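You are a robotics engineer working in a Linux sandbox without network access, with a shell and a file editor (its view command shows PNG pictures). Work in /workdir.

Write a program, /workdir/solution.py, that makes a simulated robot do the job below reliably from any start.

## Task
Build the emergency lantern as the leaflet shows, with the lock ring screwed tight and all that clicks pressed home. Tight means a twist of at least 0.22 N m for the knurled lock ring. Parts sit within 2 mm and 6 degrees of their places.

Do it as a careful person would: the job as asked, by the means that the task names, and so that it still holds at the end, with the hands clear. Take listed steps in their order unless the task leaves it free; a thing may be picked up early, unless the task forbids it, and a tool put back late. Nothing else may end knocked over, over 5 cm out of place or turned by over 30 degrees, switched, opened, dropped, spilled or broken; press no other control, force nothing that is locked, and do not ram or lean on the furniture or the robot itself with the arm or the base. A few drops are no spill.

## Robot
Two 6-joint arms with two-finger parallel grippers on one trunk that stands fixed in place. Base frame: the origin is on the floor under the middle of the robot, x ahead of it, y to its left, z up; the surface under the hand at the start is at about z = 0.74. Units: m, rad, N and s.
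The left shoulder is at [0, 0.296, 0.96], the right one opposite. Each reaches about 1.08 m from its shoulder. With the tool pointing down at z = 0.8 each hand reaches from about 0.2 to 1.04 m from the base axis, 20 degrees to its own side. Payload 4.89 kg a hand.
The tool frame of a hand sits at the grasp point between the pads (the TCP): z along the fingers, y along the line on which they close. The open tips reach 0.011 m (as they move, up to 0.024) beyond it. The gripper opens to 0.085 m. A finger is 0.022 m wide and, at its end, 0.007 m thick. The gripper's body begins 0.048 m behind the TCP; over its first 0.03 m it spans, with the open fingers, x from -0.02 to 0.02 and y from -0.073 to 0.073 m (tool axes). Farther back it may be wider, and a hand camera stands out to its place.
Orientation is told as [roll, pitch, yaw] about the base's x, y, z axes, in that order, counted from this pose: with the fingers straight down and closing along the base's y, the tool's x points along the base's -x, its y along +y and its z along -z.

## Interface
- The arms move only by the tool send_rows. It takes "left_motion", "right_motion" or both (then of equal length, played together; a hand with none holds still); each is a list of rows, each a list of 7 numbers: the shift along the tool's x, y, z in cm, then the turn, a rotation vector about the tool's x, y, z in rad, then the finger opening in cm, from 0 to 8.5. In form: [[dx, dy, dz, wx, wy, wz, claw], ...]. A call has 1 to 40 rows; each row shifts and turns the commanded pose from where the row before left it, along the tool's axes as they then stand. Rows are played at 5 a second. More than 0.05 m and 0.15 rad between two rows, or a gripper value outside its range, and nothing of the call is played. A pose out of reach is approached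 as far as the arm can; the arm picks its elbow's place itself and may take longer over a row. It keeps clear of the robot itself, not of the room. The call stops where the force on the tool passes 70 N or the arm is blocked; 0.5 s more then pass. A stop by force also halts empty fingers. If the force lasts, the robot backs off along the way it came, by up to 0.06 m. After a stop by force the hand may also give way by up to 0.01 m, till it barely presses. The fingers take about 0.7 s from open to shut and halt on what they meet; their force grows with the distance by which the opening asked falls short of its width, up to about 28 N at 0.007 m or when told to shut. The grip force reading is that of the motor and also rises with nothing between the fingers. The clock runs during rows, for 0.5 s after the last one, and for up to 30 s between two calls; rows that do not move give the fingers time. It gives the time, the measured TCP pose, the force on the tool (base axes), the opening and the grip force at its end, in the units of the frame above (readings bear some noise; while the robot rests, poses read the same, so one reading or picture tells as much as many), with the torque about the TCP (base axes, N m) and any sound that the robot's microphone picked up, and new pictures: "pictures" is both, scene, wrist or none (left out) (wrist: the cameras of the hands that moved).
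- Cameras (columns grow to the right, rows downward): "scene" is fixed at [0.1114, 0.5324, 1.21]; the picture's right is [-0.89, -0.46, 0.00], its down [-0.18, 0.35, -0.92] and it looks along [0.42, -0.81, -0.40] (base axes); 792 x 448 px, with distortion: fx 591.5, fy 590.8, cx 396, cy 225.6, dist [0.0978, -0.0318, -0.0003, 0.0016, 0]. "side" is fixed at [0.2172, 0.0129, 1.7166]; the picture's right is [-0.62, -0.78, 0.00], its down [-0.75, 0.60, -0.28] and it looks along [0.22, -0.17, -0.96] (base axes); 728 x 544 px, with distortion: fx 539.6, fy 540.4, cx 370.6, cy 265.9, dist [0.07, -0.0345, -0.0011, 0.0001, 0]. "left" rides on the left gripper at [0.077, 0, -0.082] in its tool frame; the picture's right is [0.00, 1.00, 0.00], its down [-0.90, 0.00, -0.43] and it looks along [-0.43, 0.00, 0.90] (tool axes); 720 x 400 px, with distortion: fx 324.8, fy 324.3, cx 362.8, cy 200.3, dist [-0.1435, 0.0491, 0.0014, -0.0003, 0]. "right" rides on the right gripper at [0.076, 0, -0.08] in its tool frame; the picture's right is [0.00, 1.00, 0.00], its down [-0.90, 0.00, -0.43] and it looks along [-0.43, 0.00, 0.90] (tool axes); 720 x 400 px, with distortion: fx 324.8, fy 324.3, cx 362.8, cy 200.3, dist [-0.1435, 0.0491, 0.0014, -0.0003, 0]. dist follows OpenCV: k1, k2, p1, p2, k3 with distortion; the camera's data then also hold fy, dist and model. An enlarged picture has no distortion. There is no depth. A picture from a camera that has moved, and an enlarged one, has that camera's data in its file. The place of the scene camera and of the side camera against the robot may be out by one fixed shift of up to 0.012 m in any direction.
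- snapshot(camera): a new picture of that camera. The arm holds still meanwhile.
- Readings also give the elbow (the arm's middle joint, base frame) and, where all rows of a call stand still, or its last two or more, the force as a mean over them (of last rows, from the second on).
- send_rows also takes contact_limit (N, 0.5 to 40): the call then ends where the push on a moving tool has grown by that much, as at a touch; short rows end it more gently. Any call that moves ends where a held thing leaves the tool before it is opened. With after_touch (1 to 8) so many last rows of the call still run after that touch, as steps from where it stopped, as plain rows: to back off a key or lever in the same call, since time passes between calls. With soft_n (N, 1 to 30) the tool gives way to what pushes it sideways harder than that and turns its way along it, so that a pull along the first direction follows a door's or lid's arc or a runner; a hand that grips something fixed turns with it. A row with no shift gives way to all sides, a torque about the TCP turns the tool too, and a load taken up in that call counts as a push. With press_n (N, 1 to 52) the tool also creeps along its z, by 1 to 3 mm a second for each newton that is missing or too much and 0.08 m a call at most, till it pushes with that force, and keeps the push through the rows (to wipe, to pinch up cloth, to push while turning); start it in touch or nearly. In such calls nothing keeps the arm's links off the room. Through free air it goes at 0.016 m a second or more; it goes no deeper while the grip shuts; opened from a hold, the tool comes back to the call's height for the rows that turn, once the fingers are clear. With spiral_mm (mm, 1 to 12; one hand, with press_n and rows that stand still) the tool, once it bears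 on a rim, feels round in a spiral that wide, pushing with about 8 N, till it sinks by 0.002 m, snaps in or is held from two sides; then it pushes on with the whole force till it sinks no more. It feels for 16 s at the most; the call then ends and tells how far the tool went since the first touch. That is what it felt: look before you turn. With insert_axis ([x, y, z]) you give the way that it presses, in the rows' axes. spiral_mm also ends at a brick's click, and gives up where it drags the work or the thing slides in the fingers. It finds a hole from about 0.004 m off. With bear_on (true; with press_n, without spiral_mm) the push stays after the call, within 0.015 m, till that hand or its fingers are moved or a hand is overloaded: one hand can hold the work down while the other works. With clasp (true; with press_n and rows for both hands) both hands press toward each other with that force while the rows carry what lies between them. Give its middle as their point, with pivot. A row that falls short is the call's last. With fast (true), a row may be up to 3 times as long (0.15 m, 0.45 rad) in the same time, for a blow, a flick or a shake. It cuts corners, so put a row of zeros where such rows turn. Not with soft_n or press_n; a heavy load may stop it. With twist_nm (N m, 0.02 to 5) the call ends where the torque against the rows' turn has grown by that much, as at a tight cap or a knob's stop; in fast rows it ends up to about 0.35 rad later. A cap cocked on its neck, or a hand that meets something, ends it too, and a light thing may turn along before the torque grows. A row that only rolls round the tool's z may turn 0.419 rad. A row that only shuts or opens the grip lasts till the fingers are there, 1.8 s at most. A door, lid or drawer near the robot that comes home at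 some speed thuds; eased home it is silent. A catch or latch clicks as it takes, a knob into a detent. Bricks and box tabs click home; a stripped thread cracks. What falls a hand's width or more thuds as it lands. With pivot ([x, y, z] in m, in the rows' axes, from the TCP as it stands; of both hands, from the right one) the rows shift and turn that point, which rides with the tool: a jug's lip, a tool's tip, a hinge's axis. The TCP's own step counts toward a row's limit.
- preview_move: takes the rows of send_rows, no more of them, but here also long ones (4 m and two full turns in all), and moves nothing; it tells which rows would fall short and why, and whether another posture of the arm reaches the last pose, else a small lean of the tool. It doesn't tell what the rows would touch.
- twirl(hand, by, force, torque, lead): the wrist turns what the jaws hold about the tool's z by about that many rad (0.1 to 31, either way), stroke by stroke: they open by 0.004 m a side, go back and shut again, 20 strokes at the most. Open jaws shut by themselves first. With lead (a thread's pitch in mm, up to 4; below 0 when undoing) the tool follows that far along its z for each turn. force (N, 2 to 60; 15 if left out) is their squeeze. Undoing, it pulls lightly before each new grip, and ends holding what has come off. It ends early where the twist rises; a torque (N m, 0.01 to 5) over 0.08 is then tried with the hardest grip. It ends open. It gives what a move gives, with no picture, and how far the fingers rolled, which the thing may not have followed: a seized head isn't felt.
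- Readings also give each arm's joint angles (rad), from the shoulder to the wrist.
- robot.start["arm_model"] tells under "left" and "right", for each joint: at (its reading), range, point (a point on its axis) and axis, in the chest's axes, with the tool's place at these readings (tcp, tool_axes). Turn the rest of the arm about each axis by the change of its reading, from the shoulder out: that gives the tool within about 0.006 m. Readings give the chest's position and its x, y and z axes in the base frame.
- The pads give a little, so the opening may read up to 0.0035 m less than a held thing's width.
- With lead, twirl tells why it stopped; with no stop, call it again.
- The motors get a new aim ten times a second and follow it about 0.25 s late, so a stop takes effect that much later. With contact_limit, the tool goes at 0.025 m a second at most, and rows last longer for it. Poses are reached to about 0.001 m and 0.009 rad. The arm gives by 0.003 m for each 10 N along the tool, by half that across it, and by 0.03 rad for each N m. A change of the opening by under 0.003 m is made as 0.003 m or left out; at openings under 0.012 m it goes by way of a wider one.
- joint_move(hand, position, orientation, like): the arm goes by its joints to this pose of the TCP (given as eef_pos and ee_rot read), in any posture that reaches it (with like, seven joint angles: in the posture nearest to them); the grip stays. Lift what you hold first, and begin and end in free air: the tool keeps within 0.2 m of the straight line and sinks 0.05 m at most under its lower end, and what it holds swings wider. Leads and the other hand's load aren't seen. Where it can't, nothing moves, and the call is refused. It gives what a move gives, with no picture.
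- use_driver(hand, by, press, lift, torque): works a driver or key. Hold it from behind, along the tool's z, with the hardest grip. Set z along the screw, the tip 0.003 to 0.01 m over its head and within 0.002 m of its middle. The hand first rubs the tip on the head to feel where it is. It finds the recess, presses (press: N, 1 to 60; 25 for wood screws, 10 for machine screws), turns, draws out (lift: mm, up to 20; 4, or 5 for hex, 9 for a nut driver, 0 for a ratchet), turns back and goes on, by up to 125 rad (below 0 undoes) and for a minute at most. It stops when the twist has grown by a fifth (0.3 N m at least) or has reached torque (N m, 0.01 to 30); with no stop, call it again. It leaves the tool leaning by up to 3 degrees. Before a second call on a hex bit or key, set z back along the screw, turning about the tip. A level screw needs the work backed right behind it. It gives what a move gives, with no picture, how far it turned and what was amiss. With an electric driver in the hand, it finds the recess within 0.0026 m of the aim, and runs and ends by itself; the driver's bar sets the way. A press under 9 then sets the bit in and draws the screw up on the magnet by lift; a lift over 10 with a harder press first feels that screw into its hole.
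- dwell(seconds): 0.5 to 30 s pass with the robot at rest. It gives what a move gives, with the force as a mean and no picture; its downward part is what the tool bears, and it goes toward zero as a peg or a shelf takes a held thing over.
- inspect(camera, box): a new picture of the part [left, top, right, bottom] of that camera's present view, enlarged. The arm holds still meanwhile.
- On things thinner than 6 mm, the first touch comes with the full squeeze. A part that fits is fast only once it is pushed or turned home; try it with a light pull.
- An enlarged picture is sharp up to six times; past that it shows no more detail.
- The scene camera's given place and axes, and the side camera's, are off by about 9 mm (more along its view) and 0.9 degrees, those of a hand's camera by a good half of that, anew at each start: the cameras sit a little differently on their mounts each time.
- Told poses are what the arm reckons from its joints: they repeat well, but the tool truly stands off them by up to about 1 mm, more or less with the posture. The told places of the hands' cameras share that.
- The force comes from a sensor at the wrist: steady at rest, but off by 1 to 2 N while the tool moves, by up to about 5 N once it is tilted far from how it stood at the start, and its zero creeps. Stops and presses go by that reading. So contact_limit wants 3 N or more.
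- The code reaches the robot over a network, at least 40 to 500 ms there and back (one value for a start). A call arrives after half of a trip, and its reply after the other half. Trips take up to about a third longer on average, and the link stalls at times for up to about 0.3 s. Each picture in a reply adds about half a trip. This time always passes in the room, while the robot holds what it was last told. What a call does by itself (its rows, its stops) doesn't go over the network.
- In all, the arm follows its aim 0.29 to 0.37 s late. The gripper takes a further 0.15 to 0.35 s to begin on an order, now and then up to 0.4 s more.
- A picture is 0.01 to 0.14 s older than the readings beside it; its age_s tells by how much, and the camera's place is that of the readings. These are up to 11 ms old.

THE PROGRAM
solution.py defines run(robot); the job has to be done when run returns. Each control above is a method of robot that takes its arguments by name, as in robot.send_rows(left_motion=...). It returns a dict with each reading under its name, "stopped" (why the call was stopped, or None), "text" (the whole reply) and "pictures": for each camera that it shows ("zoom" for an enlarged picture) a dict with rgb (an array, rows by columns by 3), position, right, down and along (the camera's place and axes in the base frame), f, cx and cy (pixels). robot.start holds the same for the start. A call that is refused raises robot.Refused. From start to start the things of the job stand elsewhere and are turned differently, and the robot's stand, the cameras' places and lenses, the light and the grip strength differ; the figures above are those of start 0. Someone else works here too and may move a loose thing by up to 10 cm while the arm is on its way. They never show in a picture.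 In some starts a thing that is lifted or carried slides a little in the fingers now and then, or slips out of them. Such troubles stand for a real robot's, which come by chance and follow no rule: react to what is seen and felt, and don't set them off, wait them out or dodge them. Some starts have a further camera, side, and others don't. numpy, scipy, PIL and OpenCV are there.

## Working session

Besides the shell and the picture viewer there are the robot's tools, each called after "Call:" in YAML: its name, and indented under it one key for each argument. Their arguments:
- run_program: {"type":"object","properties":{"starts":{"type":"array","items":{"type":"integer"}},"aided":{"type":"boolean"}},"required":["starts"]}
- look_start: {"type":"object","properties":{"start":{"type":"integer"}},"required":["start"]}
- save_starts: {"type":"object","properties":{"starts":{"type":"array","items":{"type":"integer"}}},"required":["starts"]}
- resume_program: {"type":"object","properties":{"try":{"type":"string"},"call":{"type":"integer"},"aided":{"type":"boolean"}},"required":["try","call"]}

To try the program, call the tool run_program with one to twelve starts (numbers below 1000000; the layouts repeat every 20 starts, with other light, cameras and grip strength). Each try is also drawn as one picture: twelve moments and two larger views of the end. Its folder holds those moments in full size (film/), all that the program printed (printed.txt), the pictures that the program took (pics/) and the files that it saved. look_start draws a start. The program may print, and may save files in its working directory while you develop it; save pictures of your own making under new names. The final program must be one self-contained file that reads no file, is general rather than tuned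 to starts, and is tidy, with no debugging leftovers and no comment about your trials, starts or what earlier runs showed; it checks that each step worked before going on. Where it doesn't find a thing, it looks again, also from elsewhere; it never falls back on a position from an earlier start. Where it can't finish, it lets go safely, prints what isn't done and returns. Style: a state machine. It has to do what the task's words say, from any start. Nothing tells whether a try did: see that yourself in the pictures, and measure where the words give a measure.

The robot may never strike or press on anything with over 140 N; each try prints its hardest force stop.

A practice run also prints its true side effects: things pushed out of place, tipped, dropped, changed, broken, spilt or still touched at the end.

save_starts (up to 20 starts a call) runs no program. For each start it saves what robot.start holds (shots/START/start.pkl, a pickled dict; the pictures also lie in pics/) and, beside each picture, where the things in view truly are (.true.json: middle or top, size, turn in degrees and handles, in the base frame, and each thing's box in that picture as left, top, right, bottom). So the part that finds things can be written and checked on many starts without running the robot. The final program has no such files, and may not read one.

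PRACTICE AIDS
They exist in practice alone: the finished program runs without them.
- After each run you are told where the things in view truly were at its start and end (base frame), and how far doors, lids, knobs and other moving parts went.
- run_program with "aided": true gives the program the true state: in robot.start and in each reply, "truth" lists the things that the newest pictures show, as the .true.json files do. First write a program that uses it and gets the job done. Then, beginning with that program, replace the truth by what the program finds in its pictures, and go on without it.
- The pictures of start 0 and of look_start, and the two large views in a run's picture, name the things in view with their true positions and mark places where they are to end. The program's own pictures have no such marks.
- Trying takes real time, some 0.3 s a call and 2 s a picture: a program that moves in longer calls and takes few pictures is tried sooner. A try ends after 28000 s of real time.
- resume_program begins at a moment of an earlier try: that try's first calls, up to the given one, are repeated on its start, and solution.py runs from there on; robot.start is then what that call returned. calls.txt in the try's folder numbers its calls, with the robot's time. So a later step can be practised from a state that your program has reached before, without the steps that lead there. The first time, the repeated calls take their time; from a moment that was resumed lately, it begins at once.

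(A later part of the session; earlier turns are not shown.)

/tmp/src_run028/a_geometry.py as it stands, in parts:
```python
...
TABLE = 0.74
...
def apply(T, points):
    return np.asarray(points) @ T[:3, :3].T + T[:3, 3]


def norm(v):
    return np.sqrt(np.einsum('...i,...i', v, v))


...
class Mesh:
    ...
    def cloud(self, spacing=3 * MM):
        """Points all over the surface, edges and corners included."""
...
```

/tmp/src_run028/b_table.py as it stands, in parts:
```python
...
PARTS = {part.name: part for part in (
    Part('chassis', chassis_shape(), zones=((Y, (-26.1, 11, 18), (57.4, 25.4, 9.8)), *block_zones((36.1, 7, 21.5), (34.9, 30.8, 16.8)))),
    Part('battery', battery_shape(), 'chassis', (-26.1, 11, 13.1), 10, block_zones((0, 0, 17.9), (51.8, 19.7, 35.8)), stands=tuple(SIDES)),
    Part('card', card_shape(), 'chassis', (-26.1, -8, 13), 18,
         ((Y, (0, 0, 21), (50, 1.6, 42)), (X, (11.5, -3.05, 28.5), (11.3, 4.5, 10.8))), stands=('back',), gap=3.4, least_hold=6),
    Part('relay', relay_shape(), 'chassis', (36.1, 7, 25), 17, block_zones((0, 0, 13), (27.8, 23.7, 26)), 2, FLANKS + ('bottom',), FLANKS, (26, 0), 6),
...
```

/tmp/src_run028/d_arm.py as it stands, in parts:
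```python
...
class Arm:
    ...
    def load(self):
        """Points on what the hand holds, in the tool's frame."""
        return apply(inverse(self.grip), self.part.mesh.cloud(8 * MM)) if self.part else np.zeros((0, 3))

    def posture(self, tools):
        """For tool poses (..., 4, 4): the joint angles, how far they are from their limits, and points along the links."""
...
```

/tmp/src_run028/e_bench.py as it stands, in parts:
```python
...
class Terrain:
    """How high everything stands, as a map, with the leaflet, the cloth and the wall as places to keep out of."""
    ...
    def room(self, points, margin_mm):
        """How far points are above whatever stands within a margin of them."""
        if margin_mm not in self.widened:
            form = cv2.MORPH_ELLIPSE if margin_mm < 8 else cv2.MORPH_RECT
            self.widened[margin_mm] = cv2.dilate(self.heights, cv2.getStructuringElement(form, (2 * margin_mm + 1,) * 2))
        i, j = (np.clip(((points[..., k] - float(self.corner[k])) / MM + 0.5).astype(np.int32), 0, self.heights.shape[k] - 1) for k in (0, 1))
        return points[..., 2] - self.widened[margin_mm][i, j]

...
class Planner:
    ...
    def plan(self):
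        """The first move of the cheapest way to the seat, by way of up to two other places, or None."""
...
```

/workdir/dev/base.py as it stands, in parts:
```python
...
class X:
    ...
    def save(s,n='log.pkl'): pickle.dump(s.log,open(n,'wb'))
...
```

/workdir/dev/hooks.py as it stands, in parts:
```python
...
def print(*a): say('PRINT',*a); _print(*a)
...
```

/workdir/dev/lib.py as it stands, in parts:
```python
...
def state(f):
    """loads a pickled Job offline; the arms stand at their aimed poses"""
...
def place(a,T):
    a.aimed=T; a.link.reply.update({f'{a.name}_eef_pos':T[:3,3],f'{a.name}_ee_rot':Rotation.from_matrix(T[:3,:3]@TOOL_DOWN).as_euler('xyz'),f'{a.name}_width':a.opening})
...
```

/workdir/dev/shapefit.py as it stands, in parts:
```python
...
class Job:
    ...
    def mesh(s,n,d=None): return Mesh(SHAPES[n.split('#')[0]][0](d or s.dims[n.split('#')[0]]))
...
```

```bash
cd /workdir; python3 dev/summ.py runs/028_start6[0-3] | cut -c1-260 | head -150
```

```text
##### runs/028_start60 [976] == finish  clock 2395 real 2809 cpu 269 rss 401
32 chassis: L0.71 L:fit L0.62
59 battery: L0.69 L:fit(t12/0)
    ! 75 offset [-0.4 0.7 0]
  battery+ 5N:0.7 S0.77
90 card: L0.90 L:fit(t15/15)
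    ! 105 drop card 3 21
  card+
    ! 107 insert: the card is not where it was
  card+ FIND L0.86 L0.84 R:shift(t22/58)
    ! 157 heard: thud
  card+ FIND L0.87 L0.88 R:shift(t60/57) FIND L0.73 L0.74 R:fit(t30/60) refit-chassis[0.9, -1.3, -0.2] 5N:-0.4 refit-chassis[-0.6, 1.6, 0.1] S0.90
241 relay: L0.75 L:fit(t60/30) 5N:2.9 10N:-0.8 4N:5.2 22N:3.3 4N:3.7 SNAP soft22:0.4 4N:0.6 S0.59 free0.74[0.1, -0.3, 1.2, -0.2, -0.1, 0.2]
286 shell: L0.83 L:fit
    ! 302 drop shell 24 29
  shell+
    ! 304 insert: the shell is not where it was
  shell+ FIND L0.70 L0.71 R:regrip(t45/45) L0.73 R:fit(t60/30) 5N:3.3 10N:0.7 4N:2.1 SNAP 22N:1.4 4N:1.1 refit-chassis[1.6, 0.0, -0.1] S0.78
382 rocker: L0.78 R:fit 5N:0.5 S0.81
412 jack: L0.78 R:fit 5N:28.5 10N:28.4 soft11:1.9 4N:0.8 S0.62
447 deck: L0.71 R:fit 5N:0.3 4N:2.2 SNAP 22N:1.6 4N:1.0 S0.68 free0.83[0.0, 0.3, 1.2, -0.2, 0.0, -0.2]
484 diode: L0.80 R:fit
    ! 500 offset [-1.1 0.2 0]
  diode+ 5N:0.9 S0.73
515 reflector: L0.72 R:fit
    ! 531 offset [0.8 0.4 0]
  reflector+ 5N:4.1 10N:0.7 S0.71
547 dome: L0.63 R:fit
    ! 563 offset [0.3 1.1 0]
  dome+ 5N:0.3 S0.73
578 ring: L0.58 R:fit(t21/30) refit-deck[-1.6, -0.5, 0.6] 5N:42.3 10N:-0.4 M0.40 refit-deck[1.2, 0.3, 1.6] S0.54
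679 fuse: L0.77 R:regrip(t15/15)
    ! 691 pick: the fingers did not close on the fuse
  fuse+ FIND L0.81 L0.83 R:regrip(t15/15)
    ! 721 pick: the fingers did not close on the fuse
  fuse+ FIND L0.80 L0.82 R:shift HERR[-6.0, 2.0, 0.0]90/70 HERR[1.0, 7.0, 0.0]90/70 FIND L0.83 L0.84 R:fit(t60/30) 5N:2.2 10N:-2.2 4N:4.1 SNAP 22N:-0.9 4N:-0.8 S0.90
818 knob: L0.78 R:fit(t30/30)
    ! 834 drop knob 8 20
  knob+
    ! 835 heard: thud
  knob+
    ! 836 insert: the knob is not where it was
    ! 911 offset [-0.8 -0.1 0]
    ! 977 The lantern is built.
##### runs/028_start61 [752] == finish  clock 1737 real 2172 cpu 188 rss 411
32 chassis: L0.63 L:fit
    ! 47 drop chassis 10 29
  chassis+
    ! 49 set_down: the chassis is not where it was
  chassis+ FIND L0.79 L0.79 R:fit L0.77
94 battery: L0.70 L:fit 5N:-0.2 S0.82
127 card: L0.90 L:fit(t15/15) 5N:0.4 S0.95
159 relay: L0.72 R:fit(t51/45) 5N:1.3 10N:-0.8 4N:5.8 SNAP 22N:0.9 4N:0.9 S0.73
200 shell: L0.86 R:fit 5N:2.5 10N:0.3 4N:2.2 SNAP 22N:1.4 4N:1.1 S0.84
240 rocker: L0.81 L:fit 5N:0.6 S0.82
274 jack: L0.81 L:fit
    ! 289 offset [1.1 0.6 0]
  jack+ 5N:29.1 10N:28.4 soft11:0.6 4N:0.9 S0.60
307 deck: L0.79 R:fit G0.70[-0.9, -0.2, -0.5] 5N:1.8 10N:-0.6 4N:2.0 SNAP 22N:0.8 4N:0.9 S0.73
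348 diode: L0.79 R:fit
    ! 363 offset [0.7 -0.9 0]
  diode+ 5N:6.1 10N:5.8 soft11:0.7 4N:0.7 S0.75
383 reflector: L0.75 R:fit 5N:3.9 10N:0.6 S0.77
415 dome: L0.74 R:fit
    ! 430 drop dome 2 12
  dome+
    ! 431 heard: thud
  dome+
    ! 432 insert: the dome is not where it was
  dome+ FIND L0.76 L0.78 R:fit
    ! 466 offset [0.9 -0.3 0]
  dome+ 5N:0.1 S0.78
481 ring: L0.57 R:fit(t20/30) o0.17
    ! 490 pick: the ring is not where it was
  ring+ FIND L0.60 L0.60 R:fit(t30/30)
    ! 517 offset [-0.2 1.1 0]
  ring+ 5N:38.9 10N:0.3 M0.45 S0.60
605 fuse: L0.91 R:regrip(t30/30) L0.87 R:fit(t60/30) 5N:1.7 10N:-1.2 4N:4.7 SNAP 22N:-0.5 4N:-0.4 S0.90
669 knob: L0.86 R:fit(t30/30)
    ! 685 offset [-1.2 -0.1 0]
  knob+ 5N:4.9 10N:-1.4 4N:0.4 SNAP-POP 22N:-0.7 SNAP 4N:-0.6 S0.81
710 handle: L0.76 R:fit 5N:6.0 10N:-0.4 4N:1.5 SNAP 22N:0.3 4N:0.4 S0.66
    ! 753 The lantern is built.
  handle+
##### runs/028_start62 [796] == finish  clock 1967 real 2399 cpu 226 rss 400
32 chassis: L0.69 R:fit L0.74
60 battery: L0.72 R:fit
    ! 75 drop battery 5 27
  battery+
    ! 77 insert: the battery is not where it was
  battery+ FIND L0.60 L0.58 L:fit(t45/45) G0.82[-1.1, 0.0, -0.5] 5N:0.5 S0.81
128 card: L0.91 L:fit
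    ! 143 offset [0.9 -0.9 0]
  card+ 5N:-0.1 S0.86
159 relay: L0.79 R:fit(t30/60)
    ! 175 offset [0.4 -0.7 0]
  relay+ SLID(0.56 0.68 3.1px [ 1.3  0.  -1.1] -0.2) 5N:5.5 10N:0.8 4N:6.5 SNAP 22N:1.5 4N:1.6 S0.62 free0.77[0.0, -0.5, 1.2, -0.3, 0.0, 0.1]
201 shell: L0.83 R:fit 5N:0.3 4N:1.7 SNAP 22N:0.7 4N:0.6 S0.80
240 rocker: L0.87 L:fit 5N:28.7 10N:1.3 S0.87
274 jack: L0.70 R:regrip(t45/45) L0.77 R:fit 5N:28.5 10N:28.0 soft11:0.6 4N:0.7 S0.64
335 deck: L0.78 R:fit
    ! 350 offset [-0.6 -0.5 0]
  deck+
    ! 350 drop deck 3 17
  deck+
    ! 352 insert: the deck is not where it was
  deck+ FIND L0.80 L0.79 R:fit(t18/15) 5N:0.0 4N:2.2 SNAP 22N:1.1 4N:0.9 S0.70 free0.85[0.0, 0.3, 1.3, -0.2, 0.0, -0.2]
406 diode: L0.71 R:fit 5N:0.9 S0.77
438 reflector: L0.63 R:fit(t16/0) 5N:0.3 S0.70
468 dome: L0.74 R:fit(t15/15) 5N:0.8 S0.81
498 ring: L0.72 R:fit
    ! 514 offset [-0.6 -0.6 0]
  ring+ 5N:0.4 M0.38 S0.61
599 fuse: L0.86 R:regrip(t23/30) L0.85 R:fit(t60/30)
    ! 639 drop fuse 17 24
  fuse+
    ! 641 insert: the fuse is not where it was
  fuse+ FIND L0.80 L0.79 R:regrip(t6/15) L0.84 R:fit(t60/30) 5N:2.5 10N:-0.5 4N:5.1 SNAP 22N:-0.1 4N:-0.2 S0.90
719 knob: L0.84 R:fit 5N:-0.5 4N:1.0 SNAP 22N:0.0 4N:-0.2 S0.77
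758 handle: L0.74 R:fit 5N:-0.8 4N:1.2 SNAP 22N:-0.1 4N:0.0 S0.68
    ! 797 The lantern is built.
  handle+
##### runs/028_start63 [892] == finish  clock 2301 real 2749 cpu 253 rss 411
32 chassis: L0.73 L:fit L0.74
59 battery: L0.84 L:fit
    ! 75 offset [-1.2 -0.5 0]
  battery+ 5N:6.9 10N:-0.2 S0.80
91 card: L0.90 L:fit(t15/15)
    ! 106 offset [-0.9 0 0]
  card+
    ! 106 drop card 4 20
  card+
    ! 108 insert: the card is not where it was
  card+ FIND L0.83 L0.83 L:shift(t8/38) HERR[0.0, 0.0, 1.0]100/81 HERR[1.0, 0.0, 0.0]127/54 FIND L0.85 L0.86 L:shift(t60/57) HERR[-1.0, 1.0, 1.0]153/27 FIND L0.73 L0.64 R:fit(t30/60) 5N:-0.4 S0.94
237 relay: L0.75 R:regrip(t2/15) L0.81 R:fit(t45/45)
    ! 275 offset [-1.0 0 0]
  relay+ 5N:1.6 10N:-1.0 4N:5.6 SNAP 22N:1.3 4N:1.1 S0.61 free0.76[0.1, -0.4, 1.4, -0.7, 0.1, -0.3]
298 shell: L0.90 L:fit 5N:0.5 4N:1.9 SNAP 22N:1.2 4N:0.7 S0.81
339 rocker: L0.87 R:fit
    ! 355 drop rocker 5 20
  rocker+
    ! 356 heard: thud
  rocker+
    ! 357 insert: the rocker is not where it was
  rocker+ FIND L0.84 L0.83 L:regrip(t30/60) L0.87 R:fit 5N:0.9 S0.79
428 jack: L0.83 L:fit
    ! 444 offset [0.7 0.8 0]
  jack+ 5N:29.0 10N:28.6 soft11:7.4 4N:0.7 S0.57
462 deck: L0.76 R:fit 5N:0.1 4N:2.4 SNAP 22N:1.1 4N:1.3 S0.64 free0.79[0.0, 0.3, 1.4, 0.0, 0.0, -0.1]
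500 diode: L0.72 R:regrip(t12/30) L0.75 R:fit 5N:6.1 10N:1.7 S0.72
```

```bash
cd /workdir; grep -n "" runs/028_start64/log.txt | sed -n '/CHAOS drop diode/,$p' | cut -c1-200 | head -70
```

```text
309:[405] CHAOS drop diode 6 14
310:[406]    >> heard: thud
311:[407] PRINT insert: the diode is not where it was
312:[407] == recover diode clock 961 real 1266 cpu 210 rss 402
313:[409] == find diode clock 965 real 1269 cpu 210 rss 402
314:[418] find diode 0.30  terr [3 3 7] tilt 156/180 yaw -3/48.0
315:[424] locate diode 0.60  terr [0 1 0] tilt 180/180 yaw -6/48.0
316:[424] == locate diode clock 1020 real 1371 cpu 244 rss 402
317:[430] locate diode 0.80  terr [-1 1 0] tilt 180/180 yaw 173/48.0
318:[430] == pick diode clock 1041 real 1394 cpu 247 rss 402
319:[430] plan right regrip cost 12.2 w 34 gap 7/7 tilt 45/45 grip [  0.  -10.3  -1.3]
320:[432] refit diode 0.74 moved [0.3 -0.7 0 0 0 0.1] terr [0 0 0] tilt 180/180 yaw 173/48.0
321:[432] outline 0.68
322:[436] reach off [-0.3 -0.9 -0.1] [-0.1 0.1 0] F [1 -1 1] w 48.1 
323:[437] closed off [-0.2 -0.9 0.1] [-0.1 0.1 0] F [1 -1 1] w 33.1 
324:[438] taken diode 0.00  terr [-1 1 0] tilt 180/180 yaw 173/49.0
325:[441] imprint 0.96 0.96 0.0px [0. 0. 0.] 0.0
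326:[441] grip diode 0.80 moved [-0.3 0 -0.1 0 0.1 0] terr [0 0 1] tilt 180/180 yaw 173/49.0
327:[441] held diode 0.00  terr [0 0 1] tilt 180/180 yaw 173/49.0
328:[441] == set_down diode clock 1066 real 1418 cpu 249 rss 402
329:[443] imprint 0.53 0.66 0.8px [-0.5  0.   0.6] 0.1
330:[443] held diode 0.00  terr [-1 0 0] tilt 90/90 yaw -135/44.0
331:[445] down off [0.2 -0.8 0.2] [-0.1 0 0.1] F [0 1 -1] w 33.1 TOUCH
332:[447] == locate diode clock 1082 real 1438 cpu 250 rss 402
333:[453] locate diode 0.61  terr [0 0 0] tilt 90/90 yaw 45/45.0
334:[453] == pick diode clock 1097 real 1457 cpu 253 rss 402
335:[453] plan right regrip cost 7.1 w 34 gap 7/7 tilt 45/45 grip [ 0.   8.8 26.2]
336:[455] refit diode 0.59 moved [0.3 -0.4 0 0 0 0.1] terr [0 0 0] tilt 90/90 yaw 45/45.0
337:[455] outline 0.73
338:[459] reach off [0.2 0.1 0.5] [-0.1 0.2 0.1] F [-1 -2 2] w 47.1 
339:[460] closed off [0.2 0.2 0.4] [0.1 0.1 0.1] F [-1 -2 2] w 33.1 
340:[461] taken diode 0.00  terr [0 0 0] tilt 90/90 yaw 45/44.0
341:[464] imprint 0.81 0.81 0.0px [0. 0. 0.] 0.0
342:[464] grip diode 0.83 moved [-0.4 0 -0.1 0 0.3 0] terr [0 0 0] tilt 90/90 yaw 45/44.0
343:[464] held diode 0.00  terr [0 0 0] tilt 90/90 yaw 45/44.0
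344:[464] == set_down diode clock 1121 real 1481 cpu 255 rss 402
345:[466] imprint 0.53 0.53 0.4px [ 0.   0.  -0.1] 0.0
346:[466] held diode 0.00  terr [0 0 1] tilt 0/1 yaw 75/19.0
347:[467]    >> the right forearm leant on something, up to 50 N
348:[468]    >> the right forearm leant on something, up to 83 N
349:[468]    >> stopped in row 3 (right hand): the arm was blocked (forearm on something outside); the commanded pose is now the measured one
350:[468] PRINT set_down: stopped in row 3 (right hand): the arm was blocked (forearm on something outside); the commanded pose is now the measured one
351:[468] == recover diode clock 1130 real 1495 cpu 256 rss 402
352:[468] == set_down diode clock 1130 real 1496 cpu 256 rss 402
353:[469]    >> the right forearm leant on something, up to 41 N
354:[470] imprint 0.54 0.54 0.4px [ 0.   0.  -0.1] 0.0
355:[470] held diode 0.00  terr [-1 1 0] tilt 0/0 yaw 75/19.0
356:[471]    >> the right forearm leant on something, up to 39 N
357:[472]    >> the right forearm leant on something, up to 78 N
358:[472]    >> stopped in row 3 (right hand): the arm was blocked (forearm on something outside); the commanded pose is now the measured one
359:[472] PRINT set_down: stopped in row 3 (right hand): the arm was blocked (forearm on something outside); the commanded pose is now the measured one
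360:[472] == recover diode clock 1135 real 1505 cpu 257 rss 402
361:[472] == set_down diode clock 1135 real 1505 cpu 257 rss 402
362:[473]    >> the right forearm leant on something, up to 33 N
363:[474] imprint 0.54 0.54 0.4px [ 0.   0.  -0.1] 0.0
364:[474] held diode 0.00  terr [-1 0 0] tilt 0/0 yaw 75/19.0
365:[475]    >> the right forearm leant on something, up to 53 N
366:[476]    >> the right forearm leant on something, up to 78 N
367:[476]    >> stopped in row 3 (right hand): the arm was blocked (forearm on something outside); the commanded pose is now the measured one
368:[476] PRINT set_down: stopped in row 3 (right hand): the arm was blocked (forearm on something outside); the commanded pose is now the measured one
369:[476] == recover diode clock 1140 real 1515 cpu 258 rss 402
370:[476] == set_down diode clock 1140 real 1515 cpu 258 rss 402
371:[477]    >> the right forearm leant on something, up to 41 N
372:[478] imprint 0.75 0.75 0.4px [ 0.   0.  -0.1] 0.0
373:[478] held diode 0.00  terr [0 0 0] tilt 90/90 yaw 44/44.0
374:[482] down off [0.4 -0.3 -0.2] [0.2 0 0.4] F [-1 -3 2] w 33.1 TOUCH
375:[484] == find diode clock 1157 real 1536 cpu 259 rss 402
376:[493] find diode 0.33  terr [-1 0 0] tilt 90/90 yaw -136/45.0
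377:[499] locate diode 0.58  terr [0 0 0] tilt 90/90 yaw -136/45.0
378:[499] == locate diode clock 1208 real 1622 cpu 301 rss 402
```

```bash
cd /workdir; cat > /tmp/t54.py <<'EOF'
exec(open('/workdir/dev/lib.py').read())
job=state('/workdir/runs/028_start64/s0468_recover.pkl'); a=job.shop.right; b=job.bench
goal=job.plan.place@a.grip
print('boards',[T[:3,3] for T in b.boards],'wall',Terrain(b).wall,'base',a.base)
for T in(a.aimed,goal):
    ang,sp,links=a.posture(T); print(T[:3,3],T[:3,2],ang,sp); print(np.c_[links,Terrain(b).room(links,40)].round(3))
EOF
python3 /tmp/t54.py; grep -h "leant\|blocked" runs/02[3678]_start*/log.txt | cut -c1-100 | sed 's/^\[[0-9]*\]//' | sort | uniq -c | sort -rn | head; grep -l "leant" runs/02[3678]_start*/log.txt; ls runs/028_start64/film | head -20
```

```text
boards [array([ 0.6 , -0.46,  0.74]), array([ 0.6 , -0.02,  0.74])] wall -0.6997609886446465 base [ 0.06 -0.42  0.96]
[ 0.67 -0.1   0.79] [ 0.69 -0.18 -0.7 ] [0.45 0.81 1.9  3.37 2.05 0.55] 0.7873762611181481
[[ 0.34 -0.3   1.25  0.51]
 [ 0.41 -0.25  1.07  0.34]
 [ 0.49 -0.23  0.9   0.07]
 [ 0.46 -0.15  0.9   0.15]
 [ 0.42 -0.1   0.89  0.15]
 [ 0.46 -0.08  0.93  0.17]
 [ 0.49 -0.06  0.97  0.21]
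 [ 0.54 -0.07  0.92  0.16]]
[ 0.66 -0.1   0.77] [ 0.69 -0.18 -0.7 ] [0.45 0.85 1.89 3.39 2.05 0.55] 0.7880831417349001
[[ 0.35 -0.29  1.24  0.5 ]
 [ 0.42 -0.25  1.06  0.32]
 [ 0.49 -0.23  0.88  0.05]
 [ 0.46 -0.15  0.88  0.14]
 [ 0.42 -0.1   0.87  0.13]
 [ 0.46 -0.08  0.91  0.15]
 [ 0.49 -0.06  0.95  0.19]
 [ 0.54 -0.07  0.9   0.14]]
      6  PRINT set_down: stopped in row 3 (right hand): the arm was blocked (forearm on something outsi
      6     >> stopped in row 3 (right hand): the arm was blocked (forearm on something outside); the c
      5     >> the right forearm leant on something, up to 41 N
      2     >> the right forearm leant on something, up to 78 N
      1     >> the right forearm leant on something, up to 86 N
      1     >> the right forearm leant on something, up to 84 N
      1     >> the right forearm leant on something, up to 83 N
      1     >> the right forearm leant on something, up to 82 N
      1     >> the right forearm leant on something, up to 54 N
      1     >> the right forearm leant on something, up to 53 N
runs/028_start63/log.txt
runs/028_start64/log.txt
00_0s.png
01_74s.png
02_103s.png
03_157s.png
04_203s.png
05_302s.png
06_376s.png
07_552s.png
08_700s.png
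09_967s.png
10_1131s.png
11_1308s.png
```

View /workdir/runs/028_start64/film.png

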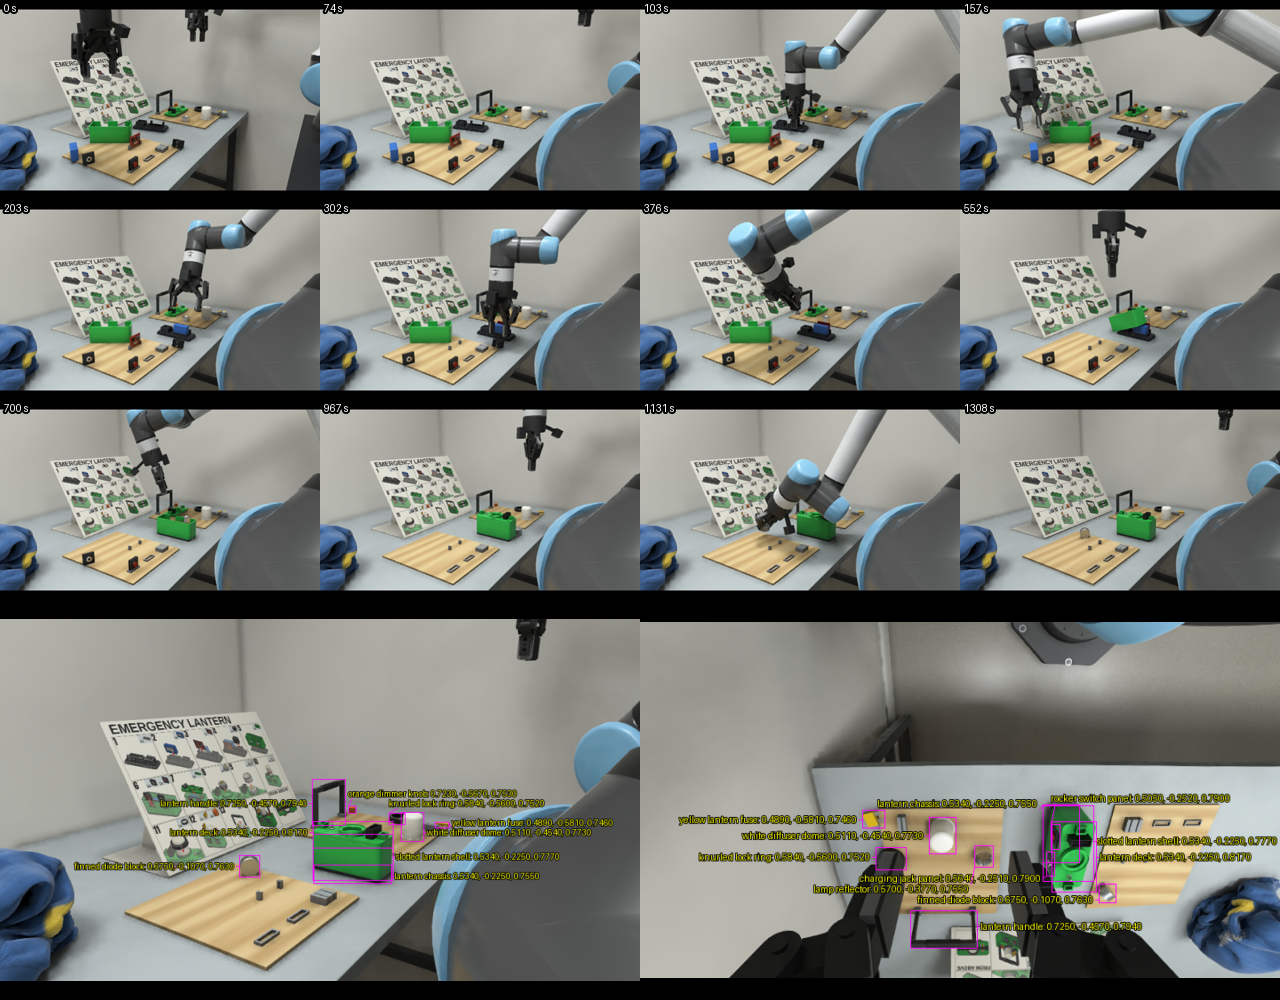

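```bash
cd /workdir; grep -B6 -A3 "leant" runs/028_start63/log.txt | cut -c1-180 | head -40; sed -n '466,469p' runs/028_start64/calls.txt | cut -c1-400; python3 - <<'EOF'
import pickle,numpy as np
np.set_printoptions(precision=3,suppress=True)
s=pickle.load(open('/workdir/shots/0/start.pkl','rb'))
m=s['arm_model']['right']
for k,v in m.items(): print(k,np.array(v))
EOF
python3 -c "
from PIL import Image
im=Image.open('/workdir/runs/028_start64/film/10_1131s.png'); print(im.size); im.save('/tmp/o.png')"
```

```text
[734] == locate fuse clock 1926 real 2365 cpu 227 rss 411
[741] locate fuse 0.87  terr [0 0 1] tilt 90/90 yaw 39/-2.0
[741] == pick fuse clock 1950 real 2387 cpu 229 rss 411
[741] plan left fit cost 3.7 w 29 gap 7/4 tilt 60/30 grip [19.5  0.  27.5]
[743] refit fuse 0.78 moved [-1.0 0 0 0 0 0] terr [-1 0 1] tilt 90/90 yaw 39/-2.0
[743] outline 0.82
[745]    >> the left forearm leant on something, up to 6 N
[745] reach off [0.4 0 0.6] [-0.2 0.1 0.1] F [0 0 0] w 43.5 
[746]    >> the left forearm leant on something, up to 11 N
[746] closed off [0.1 -0.6 0.9] [-0.4 0.1 -0.2] F [1 0 -1] w 29.2 
[747] taken fuse 0.00  terr [0 0 0] tilt 90/90 yaw 78/97.0
[748]    >> the left forearm leant on something, up to 12 N
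[750] imprint 0.82 0.82 0.0px [0. 0. 0.] 0.0
[750] grip fuse 0.80 moved [-0.2 0 -0.1 0 -0.2 0] terr [0 1 1] tilt 90/90 yaw 50/81.0
[750] held fuse 0.00  terr [0 1 1] tilt 90/90 yaw 50/81.0
466 1126.2 s inspect
467 1128.7 s send_rows
468 1130.0 s send_rows
469 1131.5 s send_rows
at [-0.357 -0.22   0.     2.183  1.963  1.57  -0.357]
range [[-2.967  2.967]
 [-1.658  1.955]
 [ 0.     0.   ]
 [ 0.035  2.862]
 [-1.152  4.765]
 [-2.967  2.967]
 [-3.054  3.054]]
point [[ 0.06  -0.42   0.   ]
 [ 0.108 -0.291  0.   ]
 [ 0.108 -0.291  0.   ]
 [-0.024 -0.381  0.415]
 [ 0.315 -0.508  0.265]
 [ 0.359 -0.389  0.265]
 [ 0.453 -0.423  0.165]]
axis [[ 0.     0.     1.   ]
 [ 0.349  0.937  0.   ]
 [ 0.     0.     0.   ]
 [ 0.349  0.937  0.   ]
 [-0.349 -0.937  0.   ]
 [-0.937  0.349  0.001]
 [-0.     0.001 -1.   ]]
slides [False False False False False False False]
tcp [ 0.453 -0.423  0.023]
tool_axes [[-1.     0.     0.   ]
 [ 0.     1.     0.001]
 [-0.     0.001 -1.   ]]
(640, 400)
```

View /tmp/o.png

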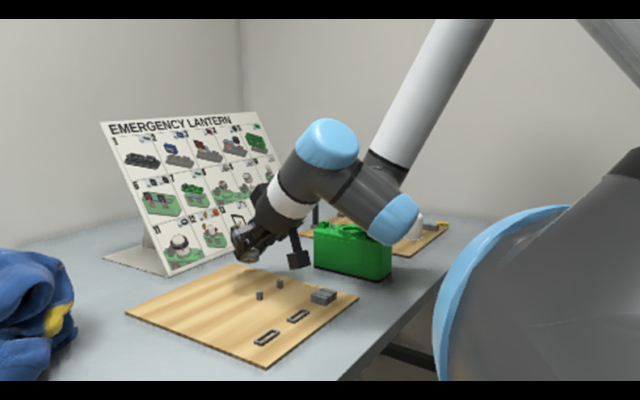

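```bash
cd /workdir; ls runs/028_start63/s07*; cat > /tmp/t54.py <<'EOF'
exec(open('/workdir/dev/lib.py').read())
def report(a,b,T):
    ang,sp,links=a.posture(T); print(T[:3,3],T[:3,2],ang,sp)
    pts=[(n,apply(P,PARTS[n].mesh.cloud())) for n,P in b.poses.items()]
    for l in links:
        d=[(norm(p-l).min(),n,p[norm(p-l).argmin()]-l) for n,p in pts]; d=min(d,key=first)
        print(l.round(3),f'{Terrain(b).room(l[None],40)[0]:.3f} table {l[2]-TABLE:.3f} nearest {d[0]:.3f} {d[1]} {d[2].round(3)}')
np.set_printoptions(precision=3)
job=state('/workdir/runs/028_start64/s0468_recover.pkl'); report(job.shop.right,job.bench,job.shop.right.aimed)
job=state(glob.glob('/workdir/runs/028_start63/s075*_insert.pkl')[0]); report(job.shop.left,job.bench,job.plan.origin@job.plan.grip); print(job.bench.boards[0][:3,3])
EOF
python3 /tmp/t54.py
```

```text
runs/028_start63/s0707_verify.pkl
runs/028_start63/s0713_locate.pkl
runs/028_start63/s0719_pick.pkl
runs/028_start63/s0728_set_down.pkl
runs/028_start63/s0734_locate.pkl
runs/028_start63/s0741_pick.pkl
runs/028_start63/s0750_insert.pkl
runs/028_start63/s0760_fasten.pkl
runs/028_start63/s0773_verify.pkl
runs/028_start63/s0779_locate.pkl
runs/028_start63/s0786_pick.pkl
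runs/028_start63/s0795_insert.pkl
[ 0.666 -0.103  0.789] [ 0.691 -0.182 -0.7  ] [0.451 0.811 1.896 3.367 2.054 0.551] 0.7873762611181481
[ 0.344 -0.299  1.253] 0.513 table 0.513 nearest 0.447 deck [ 0.139  0.056 -0.421]
[ 0.412 -0.25   1.075] 0.335 table 0.335 nearest 0.253 deck [ 0.072  0.007 -0.243]
[ 0.493 -0.227  0.897] 0.065 table 0.157 nearest 0.065 deck [ 0.004 -0.    -0.065]
[ 0.457 -0.154  0.897] 0.152 table 0.157 nearest 0.090 deck [ 0.027 -0.056 -0.065]
[ 0.419 -0.097  0.89 ] 0.150 table 0.150 nearest 0.137 deck [ 0.05  -0.102 -0.077]
[ 0.463 -0.076  0.928] 0.169 table 0.188 nearest 0.165 deck [ 0.02  -0.133 -0.096]
[ 0.491 -0.057  0.967] 0.208 table 0.227 nearest 0.204 deck [-0.001 -0.152 -0.135]
[ 0.54  -0.07   0.917] 0.158 table 0.177 nearest 0.163 deck [-0.006 -0.131 -0.095]
[ 0.558 -0.109  0.77 ] [ 0.865 -0.002 -0.502] [ 0.846  1.036  1.696  3.584  2.273 -2.625] 0.4297867085980691
[0.313 0.156 1.176] 0.436 table 0.436 nearest 0.490 dome [ 0.113 -0.368 -0.304]
[0.354 0.088 0.997] 0.250 table 0.257 nearest 0.332 dome [ 0.076 -0.298 -0.126]
[0.417 0.039 0.817] 0.067 table 0.077 nearest 0.241 deck [-0.004 -0.241 -0.002]
[ 0.355 -0.015  0.817] 0.070 table 0.077 nearest 0.187 deck [ 0.019 -0.186 -0.002]
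[ 0.3   -0.054  0.808] 0.068 table 0.068 nearest 0.164 deck [ 0.071 -0.148 -0.001]
[ 0.327 -0.084  0.854] 0.114 table 0.114 nearest 0.131 deck [ 0.044 -0.117 -0.04 ]
[ 0.339 -0.109  0.898] 0.152 table 0.158 nearest 0.129 deck [ 0.033 -0.092 -0.083]
[ 0.401 -0.109  0.862] 0.102 table 0.122 nearest 0.103 ring [ 0.027 -0.093 -0.035]
[ 0.505 -0.457  0.741]
```

```bash
cd /workdir; wc -l src/*.py; cat dev/build.sh; cat dev/hooks.py
```

```text
   228 src/a_geometry.py
   135 src/b_shapes.py
   184 src/b_table.py
   552 src/c_vision.py
   173 src/d_arm.py
   263 src/e_bench.py
   448 src/f_workshop.py
   155 src/g_machine.py
  2138 total
#!/bin/bash
# build.sh final | build.sh [STOP=state,part] [RESUME=path] [EXP=file] [KEEP=0] [VERBOSE=1]
cd /workdir
if [ "$1" = final ]; then cat src/*.py | grep -v '^\s*note(' > solution.py; python3 -m py_compile solution.py; exit; fi
STOP=; STATE=; RESUME=; EXP=; KEEP=1; VERBOSE=0; CAP=2700
for a in "$@"; do eval "$a"; done
[ -n "$RESUME" ] && RESUME=$(realpath $RESUME)
{ echo "import os; os.environ.setdefault('OMP_NUM_THREADS','1'); os.environ.setdefault('OPENBLAS_NUM_THREADS','1')"; cat src/*.py; echo; echo "STOP=tuple('$STOP'.split(',')); RESUME='$RESUME'; STATE='$STATE'; KEEP=$KEEP; VERBOSE=$VERBOSE; CAP=$CAP"
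echo "STATES='calibrate survey find locate pick set_down found_base insert fasten verify recover find_lantern examine finish'.split()"; cat dev/hooks.py; [ -n "$EXP" ] && cat $EXP; } > solution.py
python3 -m py_compile solution.py


# ======== dev hooks
import pickle as _pk, os as _os, time as _time, io as _io
np.set_printoptions(suppress=True,linewidth=200,precision=1)
_D=dict(calls=0,n=0,job=None,truth={},t0=_time.time())
_log=open('log.txt','a',buffering=1); _print=print
def say(*a): _print(f"[{_D['calls']}]",*a,file=_log)
def print(*a): say('PRINT',*a); _print(*a)
def _f(v,n=1): return '['+' '.join('0' if abs(x)<.5*10**-n else f'{x:.{n}f}' for x in v)+']'
def _tw(T): return _f(np.r_[T[:3,3]*1000,np.degrees(turn_vector(T[:3,:3]))])
def _truth(name,T):
    t=[v for k,v in _D['truth'].items() if name in k.split()]
    if not t or T is None: return ''
    t=t[0]; return f"terr {_f((apply(T,PARTS[name].mesh.middle)-t['centre'])*1000,0)} tilt {np.degrees(np.arccos(min(1,T[2,2]))):.0f}/{t['tilt']} yaw {np.degrees(np.arctan2(T[1,0],T[0,0])):.0f}/{t['yaw']}"
def note(kind,*a):
    if kind=='plan':
        p=a[0]; tilt=lambda T:np.degrees(np.arccos(np.clip(-(T@p.grip)[2,2],-1,1)))
        say(f"plan {p.arm.name} {p.purpose} cost {p.cost:.1f} w {p.width*1000:.0f} gap {p.gap*1000:.0f}/{p.room*1000:.0f} tilt {tilt(p.origin):.0f}/{tilt(p.place):.0f} grip {(p.grip[:3,3]*1000).round(1)}")
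    elif not a or isinstance(a[0],str) and len(a)<3: say(kind,*a)
    elif isinstance(a[0],str):
        name,score,T,views=a[:4]; s=''
        if len(a)>4 and T is not None:
            F=a[5] if len(a)>5 else pose(apply(a[4],PARTS[name].mesh.middle)); s=f'moved {_tw(inverse(F)@T@inverse(a[4])@F)}'
        say(kind,name,f'{score:.2f}',s,_truth(name,T))
        if views and KEEP and (T is not None or kind=='find'):
            things=_D['job'].bench.things(name)
            _pk.dump(dict(truth=dict(_D['truth']),built=list(_D['job'].bench.built),name=name,T=T,before=a[4] if len(a)>4 else None,poses=dict(_D['job'].bench.poses),boards=_D['job'].bench.boards,
                views=[dict(jpg=cv2.imencode('.jpg',v.rgb,[1,97])[1],f=v.f,c=v.centre,tool=v.tool,width=v.width,mount=v.camera.mount,grey=v.camera.grey,held=[(_D['job'].part.name,h[1]) for h in v.hand[1:]]) for v in views]),open(f"v{_D['calls']:04d}_{kind}_{name}.pkl",'wb'))
    else:
        T,arm=a[:2]; r=arm.link.reply; d=arm.tool
        say(kind,'off',_f((d-T)[:3,3]*1000),_f(np.degrees(turn_vector(d[:3,:3]@T[:3,:3].T))),'F',_f(arm.reading('wrist_force'),0),f'w {arm.width*1000:.1f}',('TOUCH' if 'as was asked' in (r['stopped'] or '') else (r['stopped'] or '')[:120]),*a[2:])
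_view=View.__init__
def _vi(self,rgb,f,centre,tool,width,camera,held=()): _view(self,rgb,f,centre,tool,width,camera,held); self.width=width
View.__init__=_vi
_call=Link.call
def _c(self,control,**k):
    if _D['calls']>1400 or _time.time()-_D['t0']>CAP: raise SystemExit('dev cap')
    _D['calls']+=1; r=_call(self,control,**k)
    for t in r.get('truth',[]) if control=='inspect' else []: _D['truth'][t['name']]=t
    for l in r['text'].split('\n'):
        if any(w in l.lower() for w in('sound','click','thud','heard','slid','fell','short','crack','leant','stopped')) and 'as was asked' not in l: say('   >>',l[:200])
    if VERBOSE: open('replies.txt','a').write(f"#{_D['calls']} {control} { {a:b for a,b in k.items() if 'motion' not in a} }\n{r['text']}\n")
    return r
Link.call=_c
class _P(_pk.Pickler):
    def persistent_id(self,o):
        if isinstance(o,Part): return ('part',o.name)
        if isinstance(o,Trouble): return ('none',)
        if isinstance(o,Link): return ('link',)
        if isinstance(o,View): return ('none',)
        if isinstance(o,np.ndarray) and o.size>100000: return ('shape',o.shape)
    def reducer_override(self,o):
        if type(o).__name__ in globals() and type(o) is globals()[type(o).__name__] and type(o).__name__ in('Job','Handling','Workshop','Bench','Arm','Camera','Plan','Imprint'):
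            return dict,(),None,None,iter([('__cls',type(o).__name__),*o.__dict__.items()])
        return NotImplemented
def _revive(o,memo):
    if id(o) in memo: return memo[id(o)]
    if type(o) is dict and '__cls' in o:
        n=memo[id(o)]=object.__new__(globals()[o['__cls']]); n.__dict__.update({k:_revive(v,memo) for k,v in o.items() if k!='__cls'}); return n
    if type(o) is Counter: return o
    if type(o) in(list,tuple): n=memo[id(o)]=type(o)(_revive(v,memo) for v in o); return n
    return o
def _wrap(name):
    f=getattr(Job,name)
    def g(self):
        _D['job']=self; say('==',name,self.part.name if self.part else '',f"clock {self.shop.link.reply['clock']:.0f} real {_time.time()-_D['t0']:.0f} cpu {_time.process_time():.0f} rss {__import__('resource').getrusage(0).ru_maxrss//1024}",
            )
        with open(f"s{_D['calls']:04d}_{name}.pkl",'wb') as o: _P(o).dump((self,name,_D['calls']))
        if (name,self.part and self.part.name)==STOP: return None
        return f(self)
    g.__name__=name; setattr(Job,name,g)
for _n in STATES:
    if hasattr(Job,_n): _wrap(_n)
_run=run
def run(robot):
    _D['t0']=_time.time()
    for t in robot.start.get('truth',[]): _D['truth'][t['name']]=t
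    if not RESUME: return _run(robot)
    link=Link(robot)
    class U(_pk.Unpickler):
        def persistent_load(self,p): return PARTS[p[1]] if p[0]=='part' else link if p[0]=='link' else None if p[0]=='none' else np.zeros(p[1],np.uint8)
    job,name,_D['calls']=U(open(RESUME,'rb')).load(); job=_revive(job,{}); _D['job']=job
    for a in job.shop.arms:
        if abs(a.limits[5,1])<3: a.limits=a.limits+[-.15,.15]; a.limits[2,0],a.limits[4]=.15,(.3,np.pi-.3)
    job.shop.link.latched=False
    if not hasattr(job,'visits'):
        job.visits,job.trouble=Counter(),None
        for a in job.shop.arms: a.span=0
    if 'experiment' in globals(): return experiment(job)
    job.run(getattr(job,STATE or name))
```

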